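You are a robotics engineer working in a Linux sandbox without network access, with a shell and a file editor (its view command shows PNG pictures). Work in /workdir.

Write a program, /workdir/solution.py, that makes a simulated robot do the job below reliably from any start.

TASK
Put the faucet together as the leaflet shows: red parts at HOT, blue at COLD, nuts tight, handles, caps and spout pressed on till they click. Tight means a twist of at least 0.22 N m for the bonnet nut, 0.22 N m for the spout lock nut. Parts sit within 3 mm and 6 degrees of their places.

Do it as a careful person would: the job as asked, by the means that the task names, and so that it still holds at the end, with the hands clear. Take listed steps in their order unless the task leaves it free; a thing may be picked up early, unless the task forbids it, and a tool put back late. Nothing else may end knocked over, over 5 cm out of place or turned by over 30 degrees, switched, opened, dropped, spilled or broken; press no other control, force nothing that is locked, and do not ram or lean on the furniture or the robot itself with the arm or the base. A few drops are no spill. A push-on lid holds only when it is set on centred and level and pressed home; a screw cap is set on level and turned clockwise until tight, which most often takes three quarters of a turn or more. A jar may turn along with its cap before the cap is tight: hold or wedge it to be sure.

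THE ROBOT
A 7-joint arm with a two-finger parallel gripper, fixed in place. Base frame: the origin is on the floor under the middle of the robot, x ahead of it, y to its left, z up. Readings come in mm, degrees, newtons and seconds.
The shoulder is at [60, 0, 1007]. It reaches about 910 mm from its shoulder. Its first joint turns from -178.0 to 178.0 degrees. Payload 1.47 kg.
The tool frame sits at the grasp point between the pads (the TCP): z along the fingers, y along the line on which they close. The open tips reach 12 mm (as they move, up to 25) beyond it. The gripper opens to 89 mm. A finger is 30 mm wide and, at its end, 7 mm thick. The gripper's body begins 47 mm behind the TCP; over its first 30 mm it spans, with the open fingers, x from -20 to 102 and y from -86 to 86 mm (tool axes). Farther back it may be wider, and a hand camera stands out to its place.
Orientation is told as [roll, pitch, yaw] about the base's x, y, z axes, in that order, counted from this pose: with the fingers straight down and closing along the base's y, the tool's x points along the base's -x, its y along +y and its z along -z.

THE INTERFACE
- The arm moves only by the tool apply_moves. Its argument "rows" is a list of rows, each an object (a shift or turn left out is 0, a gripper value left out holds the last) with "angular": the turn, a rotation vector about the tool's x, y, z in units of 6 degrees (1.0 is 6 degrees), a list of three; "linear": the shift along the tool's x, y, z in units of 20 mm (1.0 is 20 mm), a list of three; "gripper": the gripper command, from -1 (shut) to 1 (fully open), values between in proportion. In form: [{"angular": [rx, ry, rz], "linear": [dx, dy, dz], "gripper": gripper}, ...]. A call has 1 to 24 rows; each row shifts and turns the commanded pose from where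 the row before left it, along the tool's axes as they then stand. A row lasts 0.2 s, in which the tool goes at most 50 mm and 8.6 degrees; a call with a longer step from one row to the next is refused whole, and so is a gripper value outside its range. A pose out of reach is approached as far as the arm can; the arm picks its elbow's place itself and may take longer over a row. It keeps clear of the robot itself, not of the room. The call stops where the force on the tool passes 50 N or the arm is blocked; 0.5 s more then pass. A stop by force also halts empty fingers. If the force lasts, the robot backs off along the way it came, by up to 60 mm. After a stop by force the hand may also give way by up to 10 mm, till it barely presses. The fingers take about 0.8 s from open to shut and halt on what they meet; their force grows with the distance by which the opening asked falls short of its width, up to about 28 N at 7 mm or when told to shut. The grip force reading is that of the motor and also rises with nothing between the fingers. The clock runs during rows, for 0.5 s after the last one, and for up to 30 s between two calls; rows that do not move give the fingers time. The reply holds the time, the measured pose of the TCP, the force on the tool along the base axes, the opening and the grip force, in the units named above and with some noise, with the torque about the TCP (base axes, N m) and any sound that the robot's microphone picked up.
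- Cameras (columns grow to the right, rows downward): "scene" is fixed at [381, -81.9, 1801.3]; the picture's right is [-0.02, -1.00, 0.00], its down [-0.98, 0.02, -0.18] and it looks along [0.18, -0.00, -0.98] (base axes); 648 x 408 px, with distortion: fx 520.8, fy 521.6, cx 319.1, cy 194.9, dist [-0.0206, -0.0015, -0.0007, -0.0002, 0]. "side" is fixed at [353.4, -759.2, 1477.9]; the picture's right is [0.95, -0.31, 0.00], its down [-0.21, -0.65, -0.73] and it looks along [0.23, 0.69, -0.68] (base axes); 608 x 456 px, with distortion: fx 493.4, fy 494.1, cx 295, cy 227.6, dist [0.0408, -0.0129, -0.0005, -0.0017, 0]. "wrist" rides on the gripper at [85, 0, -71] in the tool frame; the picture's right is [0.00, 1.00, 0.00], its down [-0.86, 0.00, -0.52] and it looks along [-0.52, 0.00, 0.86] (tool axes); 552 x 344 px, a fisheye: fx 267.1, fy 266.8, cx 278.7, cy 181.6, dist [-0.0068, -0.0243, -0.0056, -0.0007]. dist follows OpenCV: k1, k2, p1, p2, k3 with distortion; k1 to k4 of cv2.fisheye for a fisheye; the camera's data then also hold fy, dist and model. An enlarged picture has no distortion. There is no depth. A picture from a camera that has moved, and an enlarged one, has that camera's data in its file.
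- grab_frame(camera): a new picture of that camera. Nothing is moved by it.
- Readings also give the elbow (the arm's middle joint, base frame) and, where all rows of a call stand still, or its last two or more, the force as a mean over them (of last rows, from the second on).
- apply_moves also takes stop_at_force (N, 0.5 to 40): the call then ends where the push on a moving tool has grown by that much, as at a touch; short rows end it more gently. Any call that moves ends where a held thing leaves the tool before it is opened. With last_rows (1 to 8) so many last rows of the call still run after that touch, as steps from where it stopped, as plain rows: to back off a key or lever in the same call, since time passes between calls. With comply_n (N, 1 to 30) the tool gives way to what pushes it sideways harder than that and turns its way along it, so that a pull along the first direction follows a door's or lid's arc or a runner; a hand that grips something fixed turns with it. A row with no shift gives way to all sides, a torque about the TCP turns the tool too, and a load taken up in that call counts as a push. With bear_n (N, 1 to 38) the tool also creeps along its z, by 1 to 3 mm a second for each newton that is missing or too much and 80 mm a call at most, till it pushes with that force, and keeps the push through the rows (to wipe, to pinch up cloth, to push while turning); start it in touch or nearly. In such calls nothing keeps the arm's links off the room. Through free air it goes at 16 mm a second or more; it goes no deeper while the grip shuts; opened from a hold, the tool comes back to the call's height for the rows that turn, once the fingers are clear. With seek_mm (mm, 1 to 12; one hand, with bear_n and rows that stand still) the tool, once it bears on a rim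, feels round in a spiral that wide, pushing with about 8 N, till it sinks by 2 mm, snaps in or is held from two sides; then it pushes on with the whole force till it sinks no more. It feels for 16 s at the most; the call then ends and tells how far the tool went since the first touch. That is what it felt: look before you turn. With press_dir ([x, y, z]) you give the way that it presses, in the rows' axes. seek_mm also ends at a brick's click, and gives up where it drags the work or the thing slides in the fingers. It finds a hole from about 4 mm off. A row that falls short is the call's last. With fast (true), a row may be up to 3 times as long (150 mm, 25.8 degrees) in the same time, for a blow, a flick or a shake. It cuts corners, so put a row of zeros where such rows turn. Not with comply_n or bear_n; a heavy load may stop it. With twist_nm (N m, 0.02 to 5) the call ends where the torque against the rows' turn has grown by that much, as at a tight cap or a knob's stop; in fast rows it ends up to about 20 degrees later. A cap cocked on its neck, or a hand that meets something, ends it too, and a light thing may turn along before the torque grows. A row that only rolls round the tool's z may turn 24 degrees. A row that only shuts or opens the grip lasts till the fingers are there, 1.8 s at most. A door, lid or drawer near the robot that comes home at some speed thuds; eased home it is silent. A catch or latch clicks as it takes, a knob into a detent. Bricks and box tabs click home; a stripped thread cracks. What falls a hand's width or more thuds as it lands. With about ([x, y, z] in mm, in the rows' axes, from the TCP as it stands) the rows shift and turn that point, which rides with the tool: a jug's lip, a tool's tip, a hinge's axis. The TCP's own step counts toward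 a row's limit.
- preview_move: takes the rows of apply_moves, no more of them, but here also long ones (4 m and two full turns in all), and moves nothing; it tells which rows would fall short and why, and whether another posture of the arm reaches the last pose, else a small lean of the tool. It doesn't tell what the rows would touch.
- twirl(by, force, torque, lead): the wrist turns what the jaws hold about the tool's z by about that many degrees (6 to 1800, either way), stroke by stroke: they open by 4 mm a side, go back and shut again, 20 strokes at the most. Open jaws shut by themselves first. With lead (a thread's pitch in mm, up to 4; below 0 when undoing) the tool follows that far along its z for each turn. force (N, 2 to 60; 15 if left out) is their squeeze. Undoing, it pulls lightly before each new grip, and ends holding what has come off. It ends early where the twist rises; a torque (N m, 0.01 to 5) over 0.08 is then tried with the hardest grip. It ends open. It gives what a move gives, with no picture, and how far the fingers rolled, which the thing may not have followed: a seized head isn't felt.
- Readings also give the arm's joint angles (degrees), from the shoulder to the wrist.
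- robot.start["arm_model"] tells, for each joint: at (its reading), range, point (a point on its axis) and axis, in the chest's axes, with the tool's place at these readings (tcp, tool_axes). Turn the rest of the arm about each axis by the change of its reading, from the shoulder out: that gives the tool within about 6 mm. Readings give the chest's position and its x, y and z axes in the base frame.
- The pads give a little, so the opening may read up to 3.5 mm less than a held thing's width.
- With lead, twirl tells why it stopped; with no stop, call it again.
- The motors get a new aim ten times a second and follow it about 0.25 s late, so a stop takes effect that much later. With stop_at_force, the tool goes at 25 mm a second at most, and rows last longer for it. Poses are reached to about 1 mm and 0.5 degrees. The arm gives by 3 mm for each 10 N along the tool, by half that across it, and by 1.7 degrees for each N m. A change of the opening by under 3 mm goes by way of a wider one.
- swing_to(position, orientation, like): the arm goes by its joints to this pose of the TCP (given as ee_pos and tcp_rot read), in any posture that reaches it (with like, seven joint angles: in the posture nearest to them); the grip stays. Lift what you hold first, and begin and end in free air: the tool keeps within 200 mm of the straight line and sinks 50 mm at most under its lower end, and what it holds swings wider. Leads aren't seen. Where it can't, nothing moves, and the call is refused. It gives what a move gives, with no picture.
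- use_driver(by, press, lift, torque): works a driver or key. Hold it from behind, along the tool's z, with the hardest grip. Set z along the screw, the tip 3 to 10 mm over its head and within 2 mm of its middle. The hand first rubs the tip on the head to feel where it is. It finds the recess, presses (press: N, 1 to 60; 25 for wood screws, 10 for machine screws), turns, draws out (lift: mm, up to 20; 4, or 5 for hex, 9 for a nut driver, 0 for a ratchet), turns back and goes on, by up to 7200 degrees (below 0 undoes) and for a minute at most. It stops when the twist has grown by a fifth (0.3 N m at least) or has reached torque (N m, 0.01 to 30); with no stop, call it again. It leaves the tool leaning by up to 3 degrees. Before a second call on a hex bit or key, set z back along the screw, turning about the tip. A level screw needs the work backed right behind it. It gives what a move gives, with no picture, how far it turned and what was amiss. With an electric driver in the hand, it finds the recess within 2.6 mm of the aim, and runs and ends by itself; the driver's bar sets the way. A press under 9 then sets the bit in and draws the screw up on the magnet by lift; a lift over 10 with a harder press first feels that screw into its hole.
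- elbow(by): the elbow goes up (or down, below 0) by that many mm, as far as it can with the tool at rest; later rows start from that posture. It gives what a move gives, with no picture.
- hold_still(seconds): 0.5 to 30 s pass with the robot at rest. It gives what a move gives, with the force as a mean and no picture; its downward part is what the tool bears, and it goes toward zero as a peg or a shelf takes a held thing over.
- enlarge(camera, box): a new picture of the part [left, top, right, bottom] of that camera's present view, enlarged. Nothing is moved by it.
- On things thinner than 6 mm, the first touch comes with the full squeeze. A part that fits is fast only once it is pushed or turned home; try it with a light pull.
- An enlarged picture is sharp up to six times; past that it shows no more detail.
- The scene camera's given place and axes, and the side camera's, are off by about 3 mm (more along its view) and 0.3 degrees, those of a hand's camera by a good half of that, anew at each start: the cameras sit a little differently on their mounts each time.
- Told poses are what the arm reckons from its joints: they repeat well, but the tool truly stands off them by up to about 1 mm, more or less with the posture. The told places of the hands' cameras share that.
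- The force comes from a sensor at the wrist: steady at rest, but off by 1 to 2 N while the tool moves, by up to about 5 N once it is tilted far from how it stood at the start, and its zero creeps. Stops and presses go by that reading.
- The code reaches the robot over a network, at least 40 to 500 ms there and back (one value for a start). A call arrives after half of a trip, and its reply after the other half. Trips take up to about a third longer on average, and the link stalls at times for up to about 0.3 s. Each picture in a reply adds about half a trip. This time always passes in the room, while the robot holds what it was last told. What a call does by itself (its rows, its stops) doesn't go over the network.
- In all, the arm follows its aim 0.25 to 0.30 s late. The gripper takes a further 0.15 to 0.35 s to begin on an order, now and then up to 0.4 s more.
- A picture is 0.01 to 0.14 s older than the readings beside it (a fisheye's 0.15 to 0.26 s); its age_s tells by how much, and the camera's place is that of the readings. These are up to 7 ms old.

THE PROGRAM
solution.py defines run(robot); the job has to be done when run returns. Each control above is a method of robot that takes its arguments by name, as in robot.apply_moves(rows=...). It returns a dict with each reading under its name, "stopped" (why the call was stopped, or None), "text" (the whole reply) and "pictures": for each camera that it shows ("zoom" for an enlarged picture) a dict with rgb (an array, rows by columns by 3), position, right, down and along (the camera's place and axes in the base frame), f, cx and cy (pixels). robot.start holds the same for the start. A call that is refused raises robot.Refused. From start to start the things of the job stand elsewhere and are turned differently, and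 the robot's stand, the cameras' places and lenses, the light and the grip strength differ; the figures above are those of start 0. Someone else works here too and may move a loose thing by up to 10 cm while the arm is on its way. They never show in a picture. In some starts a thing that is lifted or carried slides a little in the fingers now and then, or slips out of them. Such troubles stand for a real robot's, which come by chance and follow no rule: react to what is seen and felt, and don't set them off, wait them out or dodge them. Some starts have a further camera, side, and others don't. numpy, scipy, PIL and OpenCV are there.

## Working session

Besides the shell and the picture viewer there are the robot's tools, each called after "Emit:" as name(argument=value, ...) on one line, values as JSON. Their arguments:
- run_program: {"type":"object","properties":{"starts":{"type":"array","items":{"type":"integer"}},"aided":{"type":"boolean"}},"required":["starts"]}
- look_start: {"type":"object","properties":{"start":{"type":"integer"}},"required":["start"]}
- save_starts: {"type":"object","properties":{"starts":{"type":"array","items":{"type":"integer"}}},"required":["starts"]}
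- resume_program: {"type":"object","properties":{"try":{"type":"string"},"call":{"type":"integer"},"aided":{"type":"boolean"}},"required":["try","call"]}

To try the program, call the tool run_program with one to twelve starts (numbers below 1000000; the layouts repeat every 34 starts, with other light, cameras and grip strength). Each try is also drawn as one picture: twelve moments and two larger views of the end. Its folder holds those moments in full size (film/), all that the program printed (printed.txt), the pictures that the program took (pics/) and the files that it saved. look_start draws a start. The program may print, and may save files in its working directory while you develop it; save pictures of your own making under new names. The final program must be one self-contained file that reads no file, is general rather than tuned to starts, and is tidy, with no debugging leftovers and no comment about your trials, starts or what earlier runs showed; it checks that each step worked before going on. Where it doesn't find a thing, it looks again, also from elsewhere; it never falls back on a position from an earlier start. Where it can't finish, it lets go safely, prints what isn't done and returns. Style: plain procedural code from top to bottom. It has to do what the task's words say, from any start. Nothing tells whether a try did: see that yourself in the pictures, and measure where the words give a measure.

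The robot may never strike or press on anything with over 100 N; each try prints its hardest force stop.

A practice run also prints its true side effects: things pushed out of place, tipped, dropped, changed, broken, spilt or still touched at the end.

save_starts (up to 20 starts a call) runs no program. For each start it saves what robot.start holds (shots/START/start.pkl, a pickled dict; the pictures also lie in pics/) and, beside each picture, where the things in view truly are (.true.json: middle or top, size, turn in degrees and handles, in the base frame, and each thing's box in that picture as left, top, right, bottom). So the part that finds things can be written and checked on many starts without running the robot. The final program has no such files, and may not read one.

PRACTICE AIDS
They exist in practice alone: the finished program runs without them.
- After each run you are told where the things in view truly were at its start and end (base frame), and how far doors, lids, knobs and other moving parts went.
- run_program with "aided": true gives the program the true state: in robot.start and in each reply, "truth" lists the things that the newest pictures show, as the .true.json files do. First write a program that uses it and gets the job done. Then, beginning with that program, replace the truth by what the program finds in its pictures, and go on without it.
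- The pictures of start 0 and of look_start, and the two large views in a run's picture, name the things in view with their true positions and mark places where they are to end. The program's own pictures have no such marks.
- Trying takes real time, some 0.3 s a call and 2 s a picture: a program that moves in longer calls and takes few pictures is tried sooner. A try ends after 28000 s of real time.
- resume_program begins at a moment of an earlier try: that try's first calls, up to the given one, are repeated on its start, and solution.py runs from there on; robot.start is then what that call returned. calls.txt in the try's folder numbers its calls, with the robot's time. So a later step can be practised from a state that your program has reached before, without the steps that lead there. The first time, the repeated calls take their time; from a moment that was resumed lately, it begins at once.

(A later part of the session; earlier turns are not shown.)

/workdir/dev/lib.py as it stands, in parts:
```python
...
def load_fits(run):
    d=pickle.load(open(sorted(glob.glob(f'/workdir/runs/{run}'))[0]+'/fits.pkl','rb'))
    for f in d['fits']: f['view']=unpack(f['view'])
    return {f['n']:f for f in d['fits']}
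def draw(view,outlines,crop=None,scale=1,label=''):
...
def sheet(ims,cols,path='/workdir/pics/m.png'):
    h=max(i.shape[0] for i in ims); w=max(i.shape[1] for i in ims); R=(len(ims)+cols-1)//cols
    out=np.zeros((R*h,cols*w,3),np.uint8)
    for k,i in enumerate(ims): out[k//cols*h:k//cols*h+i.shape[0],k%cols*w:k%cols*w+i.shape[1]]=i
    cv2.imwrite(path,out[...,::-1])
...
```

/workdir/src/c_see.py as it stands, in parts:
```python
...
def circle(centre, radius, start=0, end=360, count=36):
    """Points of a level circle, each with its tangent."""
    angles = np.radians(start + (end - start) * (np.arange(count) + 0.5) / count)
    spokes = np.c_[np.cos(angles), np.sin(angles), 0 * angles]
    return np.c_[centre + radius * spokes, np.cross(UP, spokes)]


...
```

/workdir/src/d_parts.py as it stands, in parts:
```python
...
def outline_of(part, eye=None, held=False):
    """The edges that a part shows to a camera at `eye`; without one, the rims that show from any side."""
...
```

```bash
cd /workdir; cat src/db_steps.py src/e_grasp.py src/f_handle.py src/g_run.py
```

```text
# ---------------------------------------------------------------- the leaflet

def step(name, place, mate, entry, seat, colour=None, tight=None, clicks=False):
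    """A part's way onto the faucet; heights are those of its foot.

    entry: where it first meets its mate. seat: where it comes to rest. tight: where a nut
    ends when it is screwed home.
    """
    return SimpleNamespace(kind=name, colour=colour, place=place, mate=mate, entry=entry, seat=seat, tight=tight,
                           clicks=clicks, title=" ".join(filter(None, (colour, name, PLACE_NAMES[place]))))


PLACE_NAMES = {HOT: "at HOT", COLD: "at COLD", MIDDLE: "on the middle post", ROD_HOLE: "in its hole"}
STEPS = [
    step("ring", HOT, "valve", 822, DECK),
    step("ring", MIDDLE, "post", 822, DECK),
    step("ring", COLD, "valve", 822, DECK),
    step("cartridge", HOT, "valve", 822, DECK, "red"),
    step("cartridge", COLD, "valve", 822, DECK, "blue"),
    step("bonnet nut", HOT, "stem", 842, 816.8, tight=812),
    step("bonnet nut", COLD, "stem", 842, 816.8, tight=812),
    step("lock nut", MIDDLE, "post", 822, 815, tight=806),
    step("bell", HOT, "stem", 835, 806),
    step("bell", COLD, "stem", 835, 806),
    step("collar", MIDDLE, "post", 840, 806),
    step("handle", HOT, "stem", 860, 846, clicks=True),
    step("handle", COLD, "stem", 860, 846, clicks=True),
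    step("cap", HOT, "hub", 872, 867, "red", clicks=True),
    step("cap", COLD, "hub", 872, 867, "blue", clicks=True),
    step("rod", ROD_HOLE, "hole", DECK, 752),
    step("spout", MIDDLE, "post", 858, 828, clicks=True),
]


# ---------------------------------------------------------------- choosing a grasp

def grasp_pose(part, way):
    """The pose in which the fingers hold an upright part in this way; or None.

    The way tells the hand's heading from the part's own, its lean, how far off the pads'
    middle the part is, and how high over the part's foot the finger tips end.
    """
    spec, heading = KINDS[part.kind], bearing(part.axes[:, 0]) + way.turn
    axes, aside = hand_axes(heading, way.lean), np.median(S.off_centre)
    if part.kind == "spout":
        touch = part.foot + part.axes @ spout_curve([20 + way.lean])[0]
        return make_pose(touch - axes @ [0, aside, tip_reach(way.width) - 16], heading, way.lean)
    edge = way.side - spec.rise * np.tan(np.radians(way.lean))
    height = way.low + (16 + edge * np.sign(way.lean)) * abs(np.sin(np.radians(way.lean)))
    if height > spec.high or abs(edge) > 11:
        return None
    return make_pose(part.foot + height * UP - axes @ [edge, aside, tip_reach(way.width)], heading, way.lean)


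def ways_to_hold(part, for_seat, fine):
    spec = KINDS[part.kind]
    turns, sides = np.arange(0, 360, 7.5 if fine else 15), (0, -5, 5, -9, 9) if fine else (0, -8, 8)
    leans = range(-30, 56, 6) if fine else (0, 12, -12, 22, -22, 32, 42, 52)
    if part.kind == "handle":
        turns, sides, leans = range(45, 405, 90 if for_seat else 45), (0,), range(-24, 25 if for_seat else 49, 6)
    if part.kind == "spout":
        turns, sides, leans = (0,), (0,), range(24, 56, 6)
    for turn, lean, side in product(turns, leans, sides):
        by_arm_ends = part.kind == "handle" and turn % 90 == 0
        yield SimpleNamespace(turn=turn, lean=lean, side=side, width=56 if by_arm_ends else spec.width,
                              low=spec.low if for_seat else spec.lowest)


def in_hand(part, pose):
    """The part in the tool's frame, for the hand at a pose."""
    axes = hand_axes(*pose[3:])
    return moved(part, -axes.T @ pose[:3], axes.T)


def holding_pose(held, foot, heading):
    """The pose that stands a held part upright with its foot at a place."""
    lean = np.degrees(np.arctan2(held.axes[0, 2], -held.axes[2, 2]))
    return make_pose(foot - hand_axes(heading, lean) @ held.foot, heading, lean)


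def lane_is_free(pose, lane, balls, things, gap):
    """Whether the hand keeps a gap on its way from a pose along a lane, whose end must be well clear."""
    return reachable(pose) and reachable(shifted(pose, lane)) and all(
        room(shifted(pose, share * lane), balls, things) > gap + 8 * (share == 1) for share in (0, 1, 0.15, 0.3, 0.5, 0.75))


def grasps(part, for_seat, without=()):
    """The ways to take a part that have room, the better ones first; each has its lane and its opening."""
    things = solids([part, *without], over=part.foot[2] + 1)
    rise = {"spout": 48, "rod": 68}.get(part.kind, max(68 - KINDS[part.kind].low, 40))
    for slack, gap, trim in ((14, 5, 0), (8, 1.5, 0), (6, 0.8, 4)):
        options = [(way, grasp_pose(part, way)) for way in ways_to_hold(part, for_seat, fine=trim > 0)]
        options = [(way, pose) for way, pose in options if pose is not None and reachable(pose)]
        options.sort(key=lambda option: abs(option[0].lean) / 4 + abs(option[0].side) / 2
                     + abs(option[1][3] - outward(option[1])) / 100 + abs(option[1][3] - S.pose[3]) / 300)
        hands = {width: hand_balls(width + slack, trim) for width in {way.width for way, _ in options}}
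        for way, pose in options:
            balls, along = hands[way.width], hand_axes(*pose[3:])[:, 2]
            if room(pose, balls, things) < gap:
                continue
            lanes = [(rise * UP, balls)]
            if way.lean and part.kind not in ("rod", "spout"):
                lanes.append((along * rise / along[2], np.vstack([balls, balls_of(in_hand(part, pose))])))
            for lane, bulk in lanes:
                if lane_is_free(pose, lane, bulk, things, gap):
                    yield SimpleNamespace(**vars(way), pose=pose, lane=lane, opening=way.width + slack)
                    break


def seat_heading(held, width, foot, rise, liked):
    """The heading, near the liked one from outward, in which the hand can lower a held part onto a place; or None."""
    period, things = KINDS[held.kind].period, solids(over=foot[2] + 1)
    headings = outward(foot) + liked + np.arange(0, 360, 15)
    if period:
        lean = holding_pose(held, foot, 0)[4]
        headings = np.arange(0, 360, period) - bearing(hand_axes(0, lean) @ held.axes[:, 0])
    poses = sorted((holding_pose(held, foot, heading) for heading in headings),
                   key=lambda pose: abs(pose[3] - outward(pose) - liked))
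    for gap, trim in ((2.5, 0), (0.5, 4)):
        balls = hand_balls(width + 8, trim)
        for pose in poses:
            if lane_is_free(pose, rise * UP, balls, things, gap):
                return pose[3]
    return None


def mate_top(step):
    return np.r_[step.place, DECK + MATES[step.mate][0][0][1]]


def seat_of(step):
    """Where the foot of a step's part comes to rest, and how far over that it is clear of its mate."""
    return np.r_[step.place, step.seat], mate_top(step)[2] + 14 - step.seat


def choose_grasp(part, step=None):
    """A grasp that the hand can get to, and that will also do for a step's seat if one is given; or None."""
    will_seat, blocked = {}, 0
    for grasp in grasps(part, for_seat=step is not None):
        if step:
            key = grasp.lean, grasp.side
            if key not in will_seat:
                will_seat[key] = seat_heading(in_hand(part, grasp.pose), grasp.width, *seat_of(step), 0) is not None
            if not will_seat[key]:
                continue
        if plan_route(S.pose, shifted(grasp.pose, grasp.lane), grasp.opening):
            return grasp
        blocked += 1
        if blocked > 8:
            break
    return None


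# ---------------------------------------------------------------- taking and setting down

def held_part():
    """The held part where it is now."""
    return moved(S.held, S.tcp, S.axes)


def picture_of(*parts, margin=12):
    return zoom(np.vstack([around(ball[:3], margin + ball[3]) for part in parts for ball in balls_of(part)]))


def search_near(part, view, outline, span):
    """The part shifted on its level to where its outline matches a picture best."""
    shifts = level_grid(*[np.arange(-span, span + 0.1, 1.0)] * 2, 0).reshape(-1, 3)
    scores = match(view, edge_field(view, part.foot, 0.8), outline, shifts) - np.linalg.norm(shifts, axis=1) / 200
    shift = shifts[scores.argmax()]
    return moved(part, shift, np.eye(3)), placed(outline, shift, np.eye(3))


def look_closely(part):
    """Measures anew where a loose part stands."""
    screens, top = solids([part]), part.foot + balls_of(moved(part, -part.foot, np.eye(3)))[:, 2].max() * UP
    if in_sight(S.tcp + S.axes @ S.lens.eye, circle(top, 6, count=8)[:, :3], screens).mean() < 0.7:
        look_at(top, 200, screens=screens)
    view = picture_of(part, margin=16)
    outline = np.vstack(stand_outlines(part, view.eye)) if part.kind == "spout" else outline_of(part, view.eye)
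    outline = outline[in_sight(view.eye, outline[:, :3], solids([part], over=part.foot[2] + 5)) & past_fingers(view.eye, outline[:, :3])]
    if len(outline) < 15:
        raise Trouble(f"the {part.kind} is hidden")
    seen, outline = search_near(part, view, outline, 5)
    seen, share = refine(seen, view, outline, reaches=(1.5, 0.8))
    if share < 0.55:
        raise Trouble(f"the {part.kind} is not where it was")
    part.foot, part.axes = seen.foot, seen.axes


def check_hold():
    if abs(S.opening - S.width) > 4:
        raise Trouble(f"the {S.held.kind} is not in the fingers")


def take(part, grasp):
    """Closes the fingers on a loose part."""
    travel(shifted(grasp.pose, grasp.lane), grasp.opening)
    look_closely(part)
    pose = grasp_pose(part, grasp)
    hover = shifted(pose, grasp.lane)
    if np.linalg.norm(hover[:3] - S.tcp) > 12:
        travel(hover, grasp.opening)
    S.way_out = [hover]
    if not (follow([hover, shifted(pose, 4 * unit(grasp.lane))], 5, 0, stop_at_force=5)
            and follow([pose], 3, 0, stop_at_force=5)) and np.linalg.norm(pose[:3] - S.tcp) > 2:
        raise Trouble(f"something is in the way of the {part.kind}")
    pose, S.no_load = S.pose, S.force
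    set_grip(0)
    S.held, S.width = in_hand(part, pose), grasp.width
    S.held.foot[1] = np.median(S.off_centre)
    S.loose = [other for other in S.loose if other is not part]
    check_hold()


def ease(height, force):
    """Moves the held part's foot up or down to a height in short steps that give way to a sideways push."""
    for _ in range(22):
        push, left = S.force - S.no_load, height - held_part().foot[2]
        binds = np.hypot(*push[:2]) > 2
        if abs(left) < 1.5 or (abs(push[2]) > force and not binds) or S.clicked:
            break
        nudge(np.r_[np.clip(0.22 * push[:2], -1.5, 1.5), 0 if binds and abs(push[2]) > 5 else np.clip(left, -3, 3)])
        check_hold()


def lift(lane):
    """Lifts the part just taken as far along its lane as its neighbours ask for."""
    balls, things = np.vstack([hand_balls(S.width), balls_of(S.held)]), solids()
    poses = [shifted(S.pose, share * lane) for share in np.linspace(0.2, 1, 9)]
    S.clicked = False
    if S.held.kind == "spout" and held_part().axes[2, 2] > 0.98:
        ease(held_part().foot[2] + 20, 14)
    pose = next((pose for pose in poses if pose[2] > clear_height(pose, balls, things, 8)), poses[-1])
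    if not follow([pose], 5, 0, stop_at_force=12):
        check_hold()
        raise Trouble(f"the {S.held.kind} could not be lifted")
    S.way_out = []


def let_go(rise):
    """Opens the fingers and takes them up and away; gives the part that they held."""
    part = held_part()
    set_grip(max(S.width, S.opening) + 8)
    S.loose.append(part)
    S.held, S.way_out = None, []
    follow([shifted(S.pose, rise * UP)], 12)
    return part


def measure_hold(view):
    """Measures how the held part sits in the fingers, in which it may have slid."""
    part, pads = held_part(), S.tcp + (tip_reach(S.width) - KINDS[S.held.kind].rise) * S.axes[:, 2]
    fits = []
    for slide, tilt in ((0, 0), (3, 0), (6, 0), (9, 0), (2, 8), (2, -8), (4, 16), (4, -16)):
        guess = nudged(part, -slide * UP, tilt * S.axes[:, 1], pads)
        outline = outline_of(guess, view.eye, held=True)
        outline = outline[past_fingers(view.eye, outline[:, :3])]
        fits.append(refine(guess, view, outline, (1.5, 1.5, 1, 0, 2, 0), (2.5, 1), S.axes, pads))
        if fits[0][1] > 0.8:
            break
    seen, share = max(fits, key=lambda found: max(found[1] + 0.15, 0.7) if found is fits[0] else found[1])
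    if share < 0.45:
        raise Trouble(f"the {part.kind} has shifted in the fingers")
    S.held = moved(seen, -S.axes.T @ S.tcp, S.axes.T)
    S.off_centre.append(S.held.foot[1])


def measure_mate(step, view):
    """Where the thing is that the held part goes on."""
    mate = make_part(step.mate, [*step.place, DECK])
    outline = outline_of(mate, view.eye)
    screens = np.float32(solids_of(held_part()))
    outline = outline[in_sight(view.eye, outline[:, :3], screens) & past_fingers(view.eye, outline[:, :3])]
    if len(outline) > 15:
        seen, share = refine(mate, view, outline, (1.5, 1.5, 0, 0, 0, 0), (1.8, 0.8))
        if share > 0.6 and np.linalg.norm(seen.foot - mate.foot) < 3:
            return seen.foot[:2]
    return mate.foot[:2]


def settle(pose):
    """Comes down the last bit to a pose in small steps, which take out the miss that is left."""
    follow([np.r_[pose[:2], S.pose[2], pose[3:]], shifted(pose, 3 * UP)], 5, 0, stop_at_force=5)
    for height in (1.5, 0.7, 0):
        miss = pose[:2] - S.tcp[:2]
        if np.hypot(*miss) < 0.3:
            break
        follow([np.r_[S.tcp[:2] + 0.8 * miss, pose[2] + height, pose[3:]]], rest=0)


def lower(height, force, pace=3):
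    """Lowers the held part's foot to a height, or until it meets that force; gives how high over it it ends."""
    follow([shifted(S.pose, (height - 5 - held_part().foot[2]) * UP)], pace, 0, stop_at_force=force)
    check_hold()
    return held_part().foot[2] - height


def feel_for_seat():
    note(S.robot.apply_moves(rows=[{}] * 4, bear_n=9, seek_mm=4, press_dir=(-S.axes[2]).tolist()))
    follow([shifted(S.pose, 3 * UP)])


def press_home(step):
    """Lowers the held part onto its seat, and presses it till it clicks if it should; True if it is home."""
    S.clicked = False
    gap = lower(step.seat, 4)
    for effort in (lambda: lower(step.seat, 11, 1), lambda: ease(step.seat - 4, 12), feel_for_seat, lambda: lower(step.seat, 16, 1)):
        if gap > -4 and not (S.clicked if step.clicks else gap < 2):
            effort()
            gap = lower(step.seat, 3, 1)
    return gap < 4 and S.clicked if step.clicks else gap < 2.5


def put_on(step):
    """Carries the held part to its seat and puts it on."""
    seat, rise = seat_of(step)
    heading = seat_heading(S.held, S.width, seat, rise, S.pose[3] - outward(S.pose))
    if heading is None:
        raise Trouble(f"no room to put the {step.kind} on")
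    travel(holding_pose(S.held, seat + rise * UP, heading))
    for _ in range(3):
        check_hold()
        view = zoom(np.vstack([around(ball[:3], 9) for ball in balls_of(held_part())] + [around(mate_top(step), 16)]))
        measure_hold(view)
        place = measure_mate(step, view)
        S.way_out = [holding_pose(S.held, np.r_[place, step.seat + rise], heading)]
        settle(holding_pose(S.held, np.r_[place, step.entry + 1.5], heading))
        if press_home(step):
            return
        follow(S.way_out, 5, stop_at_force=12)
    raise Trouble(f"the {step.kind} did not go on")


def tighten(step, nut):
    """Screws a nut that rests on its thread down until it is tight."""
    nut = make_part(step.kind, [*nut.foot[:2], step.tight + 3])
    way = SimpleNamespace(turn=outward(nut.foot), lean=0, side=0, width=KINDS[step.kind].width, low=KINDS[step.kind].low)
    while not reachable(grasp_pose(nut, way), 5):
        way.lean += 0.5
    pose = grasp_pose(nut, way)
    travel(shifted(pose, about("z", pose[3]) @ [-8, 0, 36]), way.width + 14)
    follow([shifted(pose, 20 * UP), pose], 5, 0, stop_at_force=8)
    stopped = None
    for _ in range(6):
        if stopped is None and np.linalg.norm(pose[:3] - S.tcp) < 7:
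            nudge((pose[2] - S.tcp[2]) * UP)
            stopped = note(S.robot.twirl(by=900, force=30, torque=0.33, lead=1.5))["stopped"]
    set_grip(way.width + 18)
    nudge(about("z", pose[3]) @ [-8, 0, 36], stop_at_force=12)
    if "rose to the torque" not in str(stopped):
        raise Trouble(f"the {step.kind} did not get tight")


def seated_part(step, place, height):
    """The step's part as it is seen near its seat from where the hand is, and how well it fits."""
    part = make_part(step.kind, np.r_[place, height], colour=step.colour)
    view = picture_of(part)
    outline = outline_of(part, view.eye)
    screens = solids(S.loose, over=part.foot[2] + 33)
    outline = outline[past_fingers(view.eye, outline[:, :3]) & in_sight(view.eye, outline[:, :3], screens)]
    return refine(part, view, outline, (0.6, 0.6, 3, 0, 0, 5 if KINDS[step.kind].period else 0))


def free_spots(part):
    """Places on the table with much room about them, the handier ones first."""
    spots = level_grid(np.arange(-205, -95, 10.0), np.arange(-270, 271, 10.0), TABLE).reshape(-1, 3)
    free = np.minimum(sideways(*spots[:, :2].T, solids()).min(axis=1) - KINDS[part.kind].bulk[0][0], 35)
    order = np.argsort(np.linalg.norm(spots - part.foot, axis=1) / 40 - free)
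    return spots[order[free[order] > 6]]


def set_down():
    """Stands the held part on a free spot of the table."""
    for place in free_spots(held_part())[:60]:
        heading = seat_heading(S.held, S.width, place, 30, S.pose[3] - outward(S.pose))
        if heading is not None:
            travel(holding_pose(S.held, place + 25 * UP, heading))
            lower(TABLE, 3)
            part = let_go(66)
            part.foot[2], part.axes = TABLE, about("z", bearing(part.axes[:, 0]))
            return
    raise Trouble("no free spot on the table")


def fetch(step):
    """Takes a part for a step, by way of a free spot if it cannot be held well where it stands."""
    for _ in range(3):
        right_posture()
        options = [part for part in S.loose if (part.kind, part.colour) == (step.kind, step.colour)]
        options.sort(key=lambda part: np.linalg.norm(part.foot[:2] - step.place))
        if not options:
            raise Trouble(f"the {step.kind} was not found")
        for aim, part in product((step, None), options):
            grasp = choose_grasp(part, aim)
            if grasp:
                break
        else:
            break
        take(part, grasp)
        lift(grasp.lane)
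        if aim:
            return
        set_down()
    raise Trouble(f"there is no room to take the {step.kind}")


def install(step):
    fetch(step)
    put_on(step)
    part = let_go(45)
    if step.tight:
        tighten(step, part)
    if step.kind == "spout":
        look_at(part.foot + [-30, 0, 70], 230, 60, 30)
    seen, share = seated_part(step, part.foot[:2], step.tight or step.seat)
    S.loose = [other for other in S.loose if other is not part]
    S.fitted.append(make_part(step.kind, np.r_[step.place, step.tight or step.seat], colour=step.colour))


def back_off():
    """Gets the hand empty and into free air after a step went wrong."""
    note(S.robot.hold_still(seconds=1.0))
    if S.held and abs(S.opening - S.width) < 4:
        if S.way_out:
            follow(S.way_out, 5, stop_at_force=12)
        set_down()
    else:
        set_grip(max(S.opening, 20) + 6)
        follow(S.way_out or [np.r_[S.pose[:2], max(S.pose[2], TABLE + 100), S.pose[3:]]], 8, stop_at_force=15)
    S.held, S.way_out = None, []
    right_posture()
# ---------------------------------------------------------------- the job

def run(robot):
    begin(robot)
    measure_deck()
    survey()
    for step in STEPS:
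        for _ in range(4):
            try:
                install(step)
                break
            except Trouble as trouble:
                print(f"{step.title}: {trouble}")
                back_off()
                survey()
        else:
            return
    travel(home(), WIDE_OPEN)
```

```bash
cd /workdir; for f in dev/hooks.py dev/build.py dev/show.py dev/fits.py dev/lib.py dev/mkresume.py dev/tiplib.py dev/tipper.py dev/mock.py dev/t_plan.py dev/resumed.py; do echo "#### $f"; cat $f; done; nproc
```

```text
#### dev/hooks.py
import time as _time, pickle as _pickle, traceback as _tb
np.set_printoptions(suppress=True, linewidth=220, precision=1)
_L = SimpleNamespace(f=None, t0=_time.time(), n=0, fits=[], depth=0, calls=0)
def _log(*a):
    if _L.f is None: _L.f = open('log.txt', 'w')
    print(f"{S.reply['clock']:6.0f}" if hasattr(S,'reply') else '', ' '*_L.depth, *a, file=_L.f, flush=True)
def _wrap(name, before=None, after=None):
    if name not in globals(): return
    f = globals()[name]
    def g(*a, **k):
        memo = before(*a, **k) if before else None
        try: r = f(*a, **k)
        except Exception as e:
            if not getattr(e, 'logged', 0): _log('!!', name, type(e).__name__, e, '| pose', S.pose, 'open', S.opening); e.logged = 1
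            raise
        if after: after(r, memo, *a, **k)
        return r
    globals()[name] = g
def _extra(r):
    keys = ['clock','ee_pos','tcp_rot','ft_force','mean force','ft_torque','opening','finger_force','joint angles','chest','elbow','joints allow','stops so far']
    return [l[:150] for l in r['text'].split('\n') if not any(l.startswith(k) for k in keys)]
def _note(r, m, reply):
    _L.calls += 1
    if reply is getattr(_L, 'last', None): return
    _L.last = reply
    e = [x for x in _extra(reply) if 'changed by as much as was asked' not in x]
    if e: _log('   ~', e, 'F', S.frame.T @ reply['ft_force'], 'open', S.opening, 'pose', S.pose)
_wrap('note', after=_note)
def _refine(r, m, part, view, outline, *a, **k):
    import inspect
    who = inspect.stack()[2].function
    if who in ('spot',): return
    seen, share = r
    ax = k.get('axes', a[2] if len(a) > 2 else np.eye(3))
    rot = Rotation.from_matrix(seen.axes @ part.axes.T).as_rotvec(degrees=True) @ ax
    _L.n += 1
    _log('   fit', _L.n, who, part.kind, 'at', seen.foot, 'd', (seen.foot - part.foot) @ ax, 'rot', rot, 'share %.2f' % share, 'n', len(outline))
    im = np.clip(view.rgb, 0, 255).astype(np.uint8).copy()
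    own = placed(placed(outline, -part.foot @ part.axes, part.axes.T), seen.foot, seen.axes)
    for u in project(view, own[:, :3]):
        if np.abs(u).max() < 4000: cv2.circle(im, (int(round(u[0]*8)), int(round(u[1]*8))), 10, (0, 255, 0), -1, cv2.LINE_AA, 3)
    cv2.imwrite(f'fit{_L.n:03d}.jpg', im[..., ::-1])
    _L.fits.append(dict(n=_L.n, who=who, part=part, seen=seen, share=share, view=SimpleNamespace(**{**vars(view), 'rgb': cv2.imencode('.png', np.clip(view.rgb + .5, 0, 255).astype(np.uint8))[1]}), tcp=S.tcp, axes=S.axes, opening=S.opening))
_wrap('refine', after=_refine)
_wrap('install', before=lambda step, *a: _log('== STEP', step.title, 'real', round(_time.time() - _L.t0), 'calls', _L.calls))
_wrap('survey', after=lambda r, m, *a, **k: _log('survey', [(p.kind, p.foot.round().astype(int).tolist(), round(float(getattr(p, 'score', 0)), 2)) for p in S.loose]))
_wrap('take', before=lambda p, g: _log(' pick', p.kind, p.foot, 'pose', g.pose, 'side', g.side, 'slack', round(g.opening - g.width)),
      after=lambda r, m, p, g: _log(' picked open', S.opening, 'grip', S.reply['finger_force'], 'held', S.held.foot, 'j', S.reply['joint angles']))
_wrap('ease', after=lambda r, m, h, f: _log('  ease left %.1f' % (h - held_part().foot[2]), 'push', S.force - S.no_load))
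_wrap('settle', after=lambda r, m, pose: _log('  settle miss', S.pose - pose, 'pose', pose))
_wrap('lower', after=lambda r, m, h, f, *a: _log('  lower', f, 'gap %.1f' % r, 'F', S.frame.T @ S.reply['ft_force'], 'xy', held_part().foot[:2], 'click' if S.clicked else ''))
_wrap('measure_deck', after=lambda r, m: _log('deck', S.origin, round(bearing(S.frame[:, 0]), 1), 'shoulder', S.shoulder, 'mount', S.mount.round(2).tolist()))
_wrap('swing', before=lambda p: _log('swing from', S.reply['joint angles']), after=lambda r, m, p: _log('swung', S.reply['joint angles']))
_run = run
def run(robot):
    try: _run(robot)
    except Exception as e:
        _log('CRASH', _tb.format_exc()[-900:]); print('CRASH', repr(e))
    _log('END real', round(_time.time() - _L.t0), 'calls', _L.calls, 'fitted', len(S.fitted))
    _pickle.dump(dict(fits=_L.fits, origin=S.origin, frame=S.frame), open('fits.pkl', 'wb'))
#### dev/build.py
import glob,sys
s=''.join(open(f).read().rstrip('\n')+'\n\n\n' for f in sorted(glob.glob('/workdir/src/*.py'))).rstrip('\n')+'\n'
for h in sys.argv[1:]: s+='\n\n'+open(f'/workdir/dev/{h}.py').read()
open('/workdir/solution.py','w').write(s); compile(s,'s','exec'); print(len(s.split('\n')),'lines')
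#### dev/show.py
import sys,glob,re
d=sorted(glob.glob(f'/workdir/runs/{sys.argv[1]}'))[0]; a=float(sys.argv[2]) if len(sys.argv)>2 else 0; b=float(sys.argv[3]) if len(sys.argv)>3 else 1e9
pat=sys.argv[4] if len(sys.argv)>4 else '.'
for l in open(d+'/log.txt'):
    try: t=float(l.split()[0])
    except Exception: pass
    if a<=t<=b and re.search(pat,l): print(re.sub(r' +',' ',l.rstrip()).replace('[ ','[')[:230].replace('; the commanded pose is now the measured one',''))
#### dev/fits.py
import sys,glob; sys.path.insert(0,'/workdir/dev')
from mont import mont
d=sorted(glob.glob(f'/workdir/runs/{sys.argv[1]}'))[0]
mont([f'{d}/fit{int(n):03d}.jpg' for n in sys.argv[4:]],int(sys.argv[2]),scale=float(sys.argv[3]))
#### dev/lib.py
import sys,glob,pickle
sys.path.insert(0,'/workdir/dev')
exec(''.join(open(f).read()+'\n' for f in sorted(glob.glob('/workdir/src/*.py'))))
np.set_printoptions(suppress=True, linewidth=200, precision=2)
def unpack(v): return SimpleNamespace(**{**vars(v),'rgb':cv2.imdecode(v.rgb,1).astype(np.float32)})
def load_fits(run):
    d=pickle.load(open(sorted(glob.glob(f'/workdir/runs/{run}'))[0]+'/fits.pkl','rb'))
    for f in d['fits']: f['view']=unpack(f['view'])
    return {f['n']:f for f in d['fits']}
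def draw(view,outlines,crop=None,scale=1,label=''):
    im=np.clip(view.rgb,0,255).astype(np.uint8); o=np.zeros(2)
    if crop is not None:
        crop=[int(max(c,0)) for c in crop]; im=im[crop[1]:crop[3],crop[0]:crop[2]]; o=np.array(crop[:2])
    im=cv2.resize(im,None,fx=scale,fy=scale,interpolation=cv2.INTER_CUBIC if scale>1 else cv2.INTER_AREA)
    for ol,c in zip(outlines,[(0,255,0),(255,0,255),(0,255,255),(255,255,0)]*20):
        for u in (project(view,ol[:,:3])-o+.5)*scale-.5:
            if np.abs(u).max()<4000: cv2.circle(im,(int(round(u[0]*8)),int(round(u[1]*8))),9,c,-1,cv2.LINE_AA,3)
    cv2.putText(im,label,(2,12),0,0.42,(0,255,0),1,cv2.LINE_AA)
    return im
def sheet(ims,cols,path='/workdir/pics/m.png'):
    h=max(i.shape[0] for i in ims); w=max(i.shape[1] for i in ims); R=(len(ims)+cols-1)//cols
    out=np.zeros((R*h,cols*w,3),np.uint8)
    for k,i in enumerate(ims): out[k//cols*h:k//cols*h+i.shape[0],k%cols*w:k%cols*w+i.shape[1]]=i
    cv2.imwrite(path,out[...,::-1])
import json,re,os
def run_views(run,first=3,count=5):
    d=sorted(glob.glob(f'/workdir/runs/{run}'))[0]; f=pickle.load(open(d+'/fits.pkl','rb'))
    S.origin,S.frame,S.mount,S.balance,S.axes=f['origin'],f['frame'],np.zeros(6),np.ones(3),np.eye(3)
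    S.loose,S.fitted,S.stands,S.rack_holes=[],[],[],np.zeros((0,3))
    def load(p):
        j=json.load(open(p[:-4]+'.json')); j['rgb']=cv2.imread(p)[...,::-1]; j['position']=np.array(j['position']); return view_of(j,True)
    ps=sorted(glob.glob(d+'/pics/*zoom.png')); v=load(ps[0])
    white=np.median(sample(v.rgb,project(v,deck_top())),axis=0); S.balance=white.mean()/white
    return [load(p) for p in ps[first:first+count]]
#### dev/mkresume.py
"""python3 dev/mkresume.py RUN body.py -> dev/resumed.py"""
import sys,pickle,re,numpy as np
d=pickle.load(open(f'/workdir/runs/{sys.argv[1]}/fits.pkl','rb'))
log=open(f'/workdir/runs/{sys.argv[1]}/log.txt').read()
mount=re.search(r'mount (\[.*\])',log).group(1)
s=f'''
def _restore(robot):
    begin(robot)
    S.origin, S.frame, S.mount = np.array({d['origin'].tolist()}), np.array({d['frame'].tolist()}), np.array({mount})
    note(S.reply)
def _stands(rod=(60,250), spout=(55,-250)):
    x, y = rod
    S.stands = [block(x - 130, x + 19, y - 22.5, y + 22.5, 763), block(x - 17, x + 18, y - 17, y + 17, 791), column(spout, 24, 748), column(spout, 9, 771)]
    S.rack_holes = np.array([[x-50, y, 744], [x-105, y, 744.]])
def _fitted(n):
    S.fitted = [make_part(s.kind, np.r_[s.place, s.tight or s.seat], colour=s.colour) for s in STEPS[:n]]
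def _F(): return S.frame.T @ S.reply['ft_force'], (S.frame.T @ S.reply['ft_torque']).round(2).tolist()
'''+open(sys.argv[2]).read()
open('/workdir/dev/resumed.py','w').write(s)
#### dev/tiplib.py
def _pack(v): return SimpleNamespace(**{**vars(v), 'rgb': cv2.imencode('.png', np.clip(v.rgb + .5, 0, 255).astype(np.uint8))[1]})
def _truth():
    T = {}
    for p in ([-260, -200, 1060], [-260, 220, 1060]):
        travel(make_pose(np.array(p, float), outward(np.array(p)), 10), WIDE_OPEN)
        for c in ('scene', 'side', 'wrist'):
            if c in S.robot.start['pictures']:
                for t in S.robot.grab_frame(camera=c).get('truth', []): T[(t['name'], tuple(np.round(t['centre'], -1)))] = dict(t, at=S.frame.T @ (np.array(t['centre']) - S.origin))
    return list(T.values())
def _tip(part, rng, extra, lean=60):
    gs = [g for g, _ in zip(grasps(part, False), range(300))]
    g = min(gs, key=lambda g: g.lean + abs(g.pose[3] - outward(g.pose)) / 30)
    take(part, g); lift(g.lane)
    balls = np.vstack([hand_balls(S.width + 20), balls_of(S.held)]); best = []
    for s in level_grid(np.arange(-175, -100, 15.), np.arange(-240, 241, 20.), TABLE).reshape(-1, 3):
        for h in (-55, 55):
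            p = make_pose(s, outward(s) + h, lean if part.kind != 'spout' else 10); p[2] = clear_height(p, balls, solids(), 6)
            wr = p[:3] - 247 * hand_axes(*p[3:])[:, 2] - S.shoulder
            if reachable(p) and np.hypot(*wr[:2]) > 300: best.append((p[2] + rng.random() * 5 - min(sideways(s[:1], s[1:2], solids()).min(), 50) / 3, p))
    p = min(best, key=lambda b: b[0])[1]; p[2] += extra
    travel(p); hp = held_part(); set_grip(S.width + 20); S.held = None
    follow([shifted(S.pose, [0, 0, 90])]); note(S.robot.hold_still(seconds=1))
    S.loose.append(make_part('bell', [*(hp.foot + 12 * hp.axes[:, 2])[:2], TABLE])); _log('dropped', part.kind, hp.foot, S.reply['joint angles'])
#### dev/tipper.py
def _pack(v): return SimpleNamespace(**{**vars(v), 'rgb': cv2.imencode('.png', np.clip(v.rgb + .5, 0, 255).astype(np.uint8))[1]})
def _truth():
    T = {}
    for p in ([-260, -200, 1060], [-260, 220, 1060]):
        travel(make_pose(np.array(p, float), outward(np.array(p)), 10), WIDE_OPEN)
        for c in ('scene', 'side', 'wrist'):
            if c in S.robot.start['pictures']:
                for t in S.robot.grab_frame(camera=c).get('truth', []): T[(t['name'], tuple(np.round(t['centre'], -1)))] = dict(t, at=S.frame.T @ (np.array(t['centre']) - S.origin))
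    return list(T.values())
def _tip(part, rng, extra, lean=60):
    gs = [g for g, _ in zip(grasps(part, False), range(300))]
    g = min(gs, key=lambda g: g.lean + abs(g.pose[3] - outward(g.pose)) / 30)
    take(part, g); lift(g.lane)
    balls = np.vstack([hand_balls(S.width + 20), balls_of(S.held)]); best = []
    for s in level_grid(np.arange(-175, -100, 15.), np.arange(-240, 241, 20.), TABLE).reshape(-1, 3):
        for h in (-55, 55):
            p = make_pose(s, outward(s) + h, lean if part.kind != 'spout' else 10); p[2] = clear_height(p, balls, solids(), 6)
            wr = p[:3] - 247 * hand_axes(*p[3:])[:, 2] - S.shoulder
            if reachable(p) and np.hypot(*wr[:2]) > 300: best.append((p[2] + rng.random() * 5 - min(sideways(s[:1], s[1:2], solids()).min(), 50) / 3, p))
    p = min(best, key=lambda b: b[0])[1]; p[2] += extra
    travel(p); hp = held_part(); set_grip(S.width + 20); S.held = None
    follow([shifted(S.pose, [0, 0, 90])]); note(S.robot.hold_still(seconds=1))
    S.loose.append(make_part('bell', [*(hp.foot + 12 * hp.axes[:, 2])[:2], TABLE])); _log('dropped', part.kind, hp.foot, S.reply['joint angles'])
def _run(robot):
    begin(robot); measure_deck(); survey(); rng = np.random.default_rng(int(abs(S.origin[1]))); seen = set(); shots = []
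    print(robot.preview_move(rows=[{'linear': [0, 0, 2]}, {'angular': [0, 0, 10]}])); print(robot.preview_move(rows=[{'linear': [0, 0, 2]}, {'linear': [40, 0, 0]}, {}]))
    for part in sorted([p for p in S.loose if p.kind not in ('ring', 'lock nut')], key=lambda p: (p.kind in ('rod', 'spout'), p.foot[0])):
        try:
            right_posture()
            second = part.kind in seen; seen.add(part.kind)
            _tip(part, rng, 25 * second, 45 if part.kind in ('cartridge', 'rod') else 60)
        except (Trouble, ValueError) as e:
            _log('trouble', part.kind, e); S.held = None; S.way_out = []; set_grip(S.opening + 10); follow([shifted(S.pose, [0, 0, 90])])
    right_posture(); S.loose = []
    for x, y in ((60, 250), (-150, 215), (-150, 0), (-150, -215), (50, -250)):
        m = np.array([x, y, 760.]); look_at(m, 350); shots.append(('survey', m, _pack(zoom(around(m, 150)))))
    T = _truth()
    for t in T:
        _log('T', t['name'], t['at'], t['tilt'], t['foot_top_z'])
        if t['tilt'] > 8 and t['at'][2] > 700:
            for turn, slant in ((0, 0), (70, 40)):
                try: look_at(t['at'], 190, turn, slant); shots.append((t['name'], t['at'], _pack(zoom(around(t['at'], 85 if t['name'] in ('lift rod', 'faucet spout') else 42)))))
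                except Trouble as e: _log(e)
    _pickle.dump(dict(shots=shots, truth=T, stands=S.stands, shoulder=S.shoulder), open('tipped.pkl', 'wb'))
#### dev/mock.py
import sys,pickle,time,glob; sys.path.insert(0,'/workdir/dev')
import geo
for f in sorted(glob.glob('/workdir/src/*.py')): exec(open(f).read())
np.set_printoptions(suppress=True,linewidth=200,precision=1)
NAMES={'base ring':'ring','red cartridge':'cartridge','blue cartridge':'cartridge','tall trim bell':'bell','low spout collar':'collar','bonnet nut':'bonnet nut','cross handle':'handle','red index cap':'cap','blue index cap':'cap','spout lock nut':'lock nut','lift rod':'rod'}
class Mock:
    def __init__(s,i):
        s.start=pickle.load(open(f'/workdir/shots/{i}/start.pkl','rb')); s.p=np.array(s.start['ee_pos']); s.R=about('xyz',s.start['tcp_rot'])@FINGERS_DOWN; s.o=88.8; s.rows=0
    def rep(s): return {'opening':s.o,'chest position':[0,0,1007],'ee_pos':s.p.copy(),'tcp_rot':Rotation.from_matrix(s.R@FINGERS_DOWN).as_euler('xyz',degrees=True),'text':'','stopped':None}
    def hold_still(s,**k): return s.rep()
    def grab_frame(s,camera): return s.start
    def swing_to(s,position,orientation,like): s.p=np.array(position); s.R=about('xyz',orientation)@FINGERS_DOWN; return s.rep()
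    def apply_moves(s,rows,**k):
        for r in rows:
            s.rows+=1; l=np.array(r.get('linear',[0,0,0]))*20; a=np.array(r.get('angular',[0,0,0]))*6
            assert np.linalg.norm(l)<=50 and np.linalg.norm(a)<=8.6
            s.p=s.p+s.R@l; s.R=s.R@Rotation.from_rotvec(a,degrees=True).as_matrix()
            if 'gripper' in r: s.o=(r['gripper']+1)*44.4
        return s.rep()
def setup(i):
    m=Mock(i); begin(m); o,yaw,R=geo.deckframe(i); move_frame(o,np.degrees(yaw))
    swing(make_pose(np.array([-150, 0, 1080.0]), outward(np.zeros(3)), 10))
    L=[]
    for t in geo.alltruth(i):
        if t['name'] in NAMES:
            c=S.frame.T@(np.array(t['centre'])-S.origin)
            L.append(make_part(NAMES[t['name']],[c[0],c[1],744 if t['name']=='lift rod' else 740],t['yaw']-bearing(S.frame[:,0]),t['name'].split()[0] if t['name'].split()[0] in('red','blue') else None))
    L.append(make_part('spout',[55,-250,748])); S.loose=L; x,y=60,250
    S.stands=[block(x - 130, x + 19, y - 22.5, y + 22.5, 763), block(x - 17, x + 18, y - 17, y + 17, 791),column((55,-250),24,748),column((55,-250),9,771)]
    return m
#### dev/t_plan.py
exec(open('/workdir/dev/mock.py').read())
for i in (map(int,sys.argv[1:]) if sys.argv[1:] else range(20)):
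    m=setup(i); out=[]; t0=time.time()
    for st in STEPS:
        t=time.time()
        opts=sorted([p for p in S.loose if (p.kind,p.colour)==(st.kind,st.colour)],key=lambda p:np.linalg.norm(p.foot[:2]-st.place))
        if not opts: out.append(f'unseen {st.kind}'); S.fitted.append(make_part(st.kind,[*st.place,st.tight or st.seat])); continue
        for p in opts:
            g=choose_grasp(p,st)
            if g: break
        else:
            for p in opts:
                g2=choose_grasp(p)
                if g2: break
            out.append(f'{"STAGE" if g2 else "STUCK"} {st.title} {p.foot[:2]} {g2.pose[3:] if g2 else ""}')
        S.loose=[q for q in S.loose if q is not p]
        if g:
            travel(shifted(g.pose,g.lane),g.opening); S.held=in_hand(p,g.pose); seat,rise=seat_of(st); m.o=g.width
            balls, things = np.vstack([hand_balls(g.width), balls_of(S.held)]), solids()
            lifts = [shifted(g.pose, share * g.lane) for share in np.linspace(0.2, 1, 9)]
            follow([next((lift for lift in lifts if lift[2] > clear_height(lift, balls, things, 8)), lifts[-1])])
            h=seat_heading(S.held,g.width,seat,rise,S.pose[3]-outward(S.pose))
            if len(sys.argv)==2:
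                R=plan_route(S.pose,holding_pose(S.held,seat+rise*UP,h),g.width); print(st.title,[tuple(int(x) for x in (q[:3]+hand_axes(*q[3:])@S.held.foot)-[0,0,740]) for q in R[::2]])
            try: travel(holding_pose(S.held,seat+rise*UP,h))
            except Trouble: out.append(f'NOWAY {st.title} {p.foot[:2]} {g.pose}')
            S.held=None; follow([shifted(S.pose,20*UP)])
            if g.opening<g.width+7 or abs(g.lean)>25 and p.kind!='spout' or time.time()-t>2: out.append(f'{p.kind} {p.foot[:2]} {g.pose[3:]} s{g.side} +{g.opening-g.width:.0f} {time.time()-t:.1f}s')
        S.fitted.append(make_part(st.kind,[*st.place,st.tight or st.seat]))
    print(i,round(time.time()-t0),m.rows,' | '.join(out))
#### dev/resumed.py

def _restore(robot):
    begin(robot)
    S.origin, S.frame, S.mount = np.array([626.2197673632063, 386.2078182791157, 0.0]), np.array([[0.7031504689890063, -0.7110410803607201, 0.0], [0.7110410803607201, 0.7031504689890063, 0.0], [0.0, 0.0, 0.9999999999999999]]), np.array([-0.99, -1.88, 1.55, -0.02, 0.08, -0.31])
    note(S.reply)
def _stands(rod=(60,250), spout=(55,-250)):
    x, y = rod
    S.stands = [block(x - 130, x + 19, y - 22.5, y + 22.5, 763), block(x - 17, x + 18, y - 17, y + 17, 791), column(spout, 24, 748), column(spout, 9, 771)]
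    S.rack_holes = np.array([[x-50, y, 744], [x-105, y, 744.]])
def _fitted(n):
    S.fitted = [make_part(s.kind, np.r_[s.place, s.tight or s.seat], colour=s.colour) for s in STEPS[:n]]
def _F(): return S.frame.T @ S.reply['ft_force'], (S.frame.T @ S.reply['ft_torque']).round(2).tolist()

def _known():
    S.loose = [make_part('rod', [60, 250, 744]), make_part('spout', [54, -250, 748])]
    for t in _truth():
        k = [k for k in KINDS if k in t['name']][0]
        if k in ('rod', 'spout'): continue
        if t['tilt'] < 5: S.loose.append(make_part(k, [*t['at'][:2], TABLE], t['yaw'] - bearing(S.frame[:, 0])))
        else: S.loose.append(make_part('bell', [*t['at'][:2], TABLE])); S.loose[-1].foot[2] = t['foot_top_z'][1] - 35; S.loose[-1].tipped = 1
        _log('K', t['name'], t['at'], t['tilt'])
def _run(robot):
    _restore(robot); _stands(); rng = np.random.default_rng(1); shots = []
    S.loose = [make_part('bell', [x, y, 775]) for x in range(-230, -60, 40) for y in range(-300, 300, 40)]
    right_posture(); _known()
    for part in sorted([p for p in S.loose if p.kind in ('cartridge', 'cap', 'rod', 'spout')], key=lambda p: (p.kind in ('rod', 'spout'), p.foot[0])):
        try:
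            right_posture(); _tip(part, rng, 0, 28 if part.kind in ('cartridge', 'rod') else 40)
        except (Trouble, ValueError) as e:
            _log('trouble', part.kind, e); S.held = None; S.way_out = []; set_grip(S.opening + 10); follow([shifted(S.pose, [0, 0, 90])])
    right_posture(); S.loose = []
    for x, y in ((60, 250), (-150, 215), (-150, 0), (-150, -215), (50, -250)):
        m = np.array([x, y, 760.]); look_at(m, 350); shots.append(('survey', m, _pack(zoom(around(m, 150)))))
    T = _truth()
    for t in T:
        _log('T', t['name'], t['at'], t['tilt'], t['foot_top_z'])
        if t['tilt'] > 8 and t['at'][2] > 700:
            for turn, slant in ((0, 0), (70, 40)):
                try: look_at(t['at'], 190, turn, slant); shots.append((t['name'], t['at'], _pack(zoom(around(t['at'], 85 if t['name'] in ('lift rod', 'faucet spout') else 42)))))
                except Trouble as e: _log(e)
    _pickle.dump(dict(shots=shots, truth=T, stands=S.stands, shoulder=S.shoulder), open('tipped.pkl', 'wb'))
2
```

```bash
cd /workdir; grep -n "STEP rod" runs/025_start11/log.txt | head; python3 dev/show.py 025_start11 0 9999 'fit .* rod|STEP rod|hole|lower|settle' | awk '/STEP rod/{f=1} f' | head -40; for r in runs/0{18,19,20,21,22,25}_*; do echo $r $(grep -c . $r/log.txt) $(grep -o "leaves the tool\|left the tool\|slipped[a-z ]*\|thud" $r/log.txt | sort | uniq -c | tr '\n' ' '); done
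```

```text
163:   934  == STEP rod in its hole real 721 calls 242
225:  1131  == STEP rod in its hole real 873 calls 309
230:  1157  == STEP rod in its hole real 888 calls 318
235:  1184  == STEP rod in its hole real 902 calls 327
 934 == STEP rod in its hole real 721 calls 242
 938 fit 58 look_closely rod at [59.2 250.4 744. ] d [-0. 0.4 0. ] rot [0. 0. 0.] share 0.83 n 70
 959 fit 59 measure_hold rod at [43.9 -1.7 812.1] d [6. -0.2 0.5] rot [0. 3.5 -0. ] share 0.71 n 70
 959 fit 60 measure_hold rod at [37.3 -0.6 809.9] d [-0.7 -0.1 -0.4] rot [-0. -0.1 -0. ] share 0.69 n 70
 959 fit 61 measure_hold rod at [37.7 -0.7 806.5] d [-0.3 -0.1 0.1] rot [-0. -0.1 0. ] share 0.73 n 70
 959 fit 62 measure_hold rod at [37.9 -0.8 803.2] d [-0. -0.1 0.4] rot [-0. -0.4 -0. ] share 0.73 n 70
 959 fit 63 measure_hold rod at [50.3 -2.7 811.7] d [-3. -0.2 -0. ] rot [0. -0.8 0. ] share 0.74 n 70
 959 fit 64 measure_hold rod at [24.8 1.5 811.8] d [2.2 -0.2 -0.2] rot [-0. 1.1 0. ] share 0.66 n 64
 959 fit 65 measure_hold rod at [64.5 -4.7 812.5] d [-3.9 -0.5 0.4] rot [-0. -1.3 0. ] share 0.59 n 70
 959 fit 66 measure_hold rod at [8.5 4.3 812.7] d [0.8 -0.2 0.2] rot [0. 0.2 -0. ] share 0.54 n 50
 961 settle miss [0.2 -0.1 2.8 -0.1 0.1] pose [39.4 -1.6 929. -9.6 -3.4]
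 963 lower 4 gap 45.3 F [0.4 0.4 0.4] xy [38.3 0.2]
 966 lower 11 gap 45.1 F [1. 0.4 0.9] xy [40.4 -0.1]
 968 lower 3 gap 45.2 F [1.1 0.5 0.5] xy [38.1 0.2]
 976 lower 3 gap 44.6 F [0.6 0.4 1.1] xy [43.6 -1.6]
 996 lower 3 gap 43.4 F [1.1 0. 1. ] xy [40.6 3.5]
 1001 lower 16 gap 42.6 F [0.8 0.3 1. ] xy [44.3 3.3]
 1002 lower 3 gap 42.6 F [0.4 -0.1 0.8] xy [44.1 3.2]
 1004 fit 67 measure_hold rod at [34.9 -0.2 812.3] d [-3.3 0.1 -0.1] rot [0. -1.3 0. ] share 0.80 n 69
 1004 fit 68 measure_hold rod at [37.7 -0.8 808.7] d [-0.4 0.1 0.2] rot [-0. -0. -0.] share 0.63 n 68
 1004 fit 69 measure_hold rod at [36.6 -0.7 805.7] d [-1.5 0.2 0.3] rot [0. -0.6 -0. ] share 0.62 n 68
 1004 fit 70 measure_hold rod at [35.6 -0.6 802.7] d [-2.4 0.3 0.4] rot [0. -1.4 0. ] share 0.60 n 68
 1004 fit 71 measure_hold rod at [53.5 -3. 811. ] d [-0.1 -0.3 -0.1] rot [-0. 0.3 -0. ] share 0.68 n 68
 1004 fit 72 measure_hold rod at [23.8 1.4 811.2] d [1.1 0.3 -0.1] rot [-0. 0.6 -0. ] share 0.70 n 69
 1004 fit 73 measure_hold rod at [69.3 -5.6 812.5] d [0.7 -0.4 -0.4] rot [-0. 0.7 -0. ] share 0.63 n 68
 1004 fit 74 measure_hold rod at [8.8 4. 812.5] d [1.1 0.3 -0.1] rot [-0. 0.7 -0. ] share 0.69 n 54
 1010 settle miss [0.7 -0.8 3.2 -0. 0.2] pose [39.7 -1.6 928.7 -9.6 -2.1]
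 1012 lower 4 gap 48.9 F [0.3 0.3 -0.2] xy [40.3 -1. ]
 1017 lower 11 gap 42.4 F [0.4 0.3 0.9] xy [42.7 -1.4]
 1018 lower 3 gap 42.2 F [0.8 0.6 0.7] xy [41. -1.1]
 1026 lower 3 gap 41.4 F [0.5 0.4 1.2] xy [47.5 -2.3]
 1047 lower 3 gap 39.0 F [1.8 -0.1 1. ] xy [51.9 -0.4]
 1052 lower 16 gap 38.4 F [1.5 0.4 1.3] xy [55.4 -0.9]
 1053 lower 3 gap 38.4 F [0.7 0.4 1. ] xy [55.4 -0.9]
 1056 fit 75 measure_hold rod at [32.7 1.2 813. ] d [-6. -0.2 -0.5] rot [0. -2.2 -0. ] share 0.79 n 70
 1056 fit 76 measure_hold rod at [36. 0.6 809.4] d [-2.6 -0.2 0.1] rot [0. -1. 0.] share 0.69 n 70
 1056 fit 77 measure_hold rod at [35.9 0.7 806.1] d [-2.7 -0.3 0.4] rot [0. -1.2 0. ] share 0.59 n 70
 1056 fit 78 measure_hold rod at [34.6 0.8 802.8] d [-4. -0.2 0.7] rot [0. -2.6 0. ] share 0.67 n 70
 1056 fit 79 measure_hold rod at [53.7 -2.4 811.5] d [-0.2 -0.3 -0.1] rot [-0. 0.6 -0. ] share 0.59 n 70
 1056 fit 80 measure_hold rod at [23.1 2.8 811.5] d [-0.1 -0.3 0.1] rot [0. 0.1 -0. ] share 0.70 n 70
runs/018_start0
runs/018_start13
runs/018_start14
runs/018_start18
runs/018_start3
runs/018_start5
runs/018_start6
runs/018_start7
runs/019_start0 74 1 left the tool
runs/019_start13 120 1 left the tool 3 thud
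runs/020_start1 86
runs/020_start13 164 4 left the tool
runs/021_start13 86
runs/021_start2 76
runs/022_start1 120
runs/022_start4 195
runs/025_start1 183
runs/025_start10 124
runs/025_start11 240 2 thud
runs/025_start12 94
runs/025_start4 197
runs/025_start9 128 1 left the toolgrep: runs/018_start0/log.txt: No such file or directory
grep: runs/018_start0/log.txt: No such file or directory
grep: runs/018_start13/log.txt: No such file or directory
grep: runs/018_start13/log.txt: No such file or directory
grep: runs/018_start14/log.txt: No such file or directory
grep: runs/018_start14/log.txt: No such file or directory
grep: runs/018_start18/log.txt: No such file or directory
grep: runs/018_start18/log.txt: No such file or directory
grep: runs/018_start3/log.txt: No such file or directory
grep: runs/018_start3/log.txt: No such file or directory
grep: runs/018_start5/log.txt: No such file or directory
grep: runs/018_start5/log.txt: No such file or directory
grep: runs/018_start6/log.txt: No such file or directory
grep: runs/018_start6/log.txt: No such file or directory
grep: runs/018_start7/log.txt: No such file or directory
grep: runs/018_start7/log.txt: No such file or directory
```

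```bash
cd /workdir; cat > /tmp/a.py <<'E'
exec(open('/workdir/dev/lib.py').read())
ims=[]
for run in ('025_start11','025_start4'):
    F=load_fits(run)
    n=[k for k,f in F.items() if f['who']=='measure_hold' and f['part'].kind=='rod'][0]
    f=F[n]; v=f['view']; print(v.rgb.shape, v.focus, f['part'].foot, f['seen'].foot)
    ims.append(draw(v,[],scale=1.3)); ims.append(draw(v,[outline_of(f['part'],v.eye),circle([38,0,798],3.65)],scale=1.3))
sheet(ims,4)
E
python3 /tmp/a.py
```

```text
(552, 552, 3) [835.2 835.2] [ 37.93  -0.83 812.6 ] [ 43.86  -1.66 812.08]
(552, 552, 3) [828.1 828.1] [ 38.26   0.34 812.1 ] [ 37.72   0.89 812.08]
```

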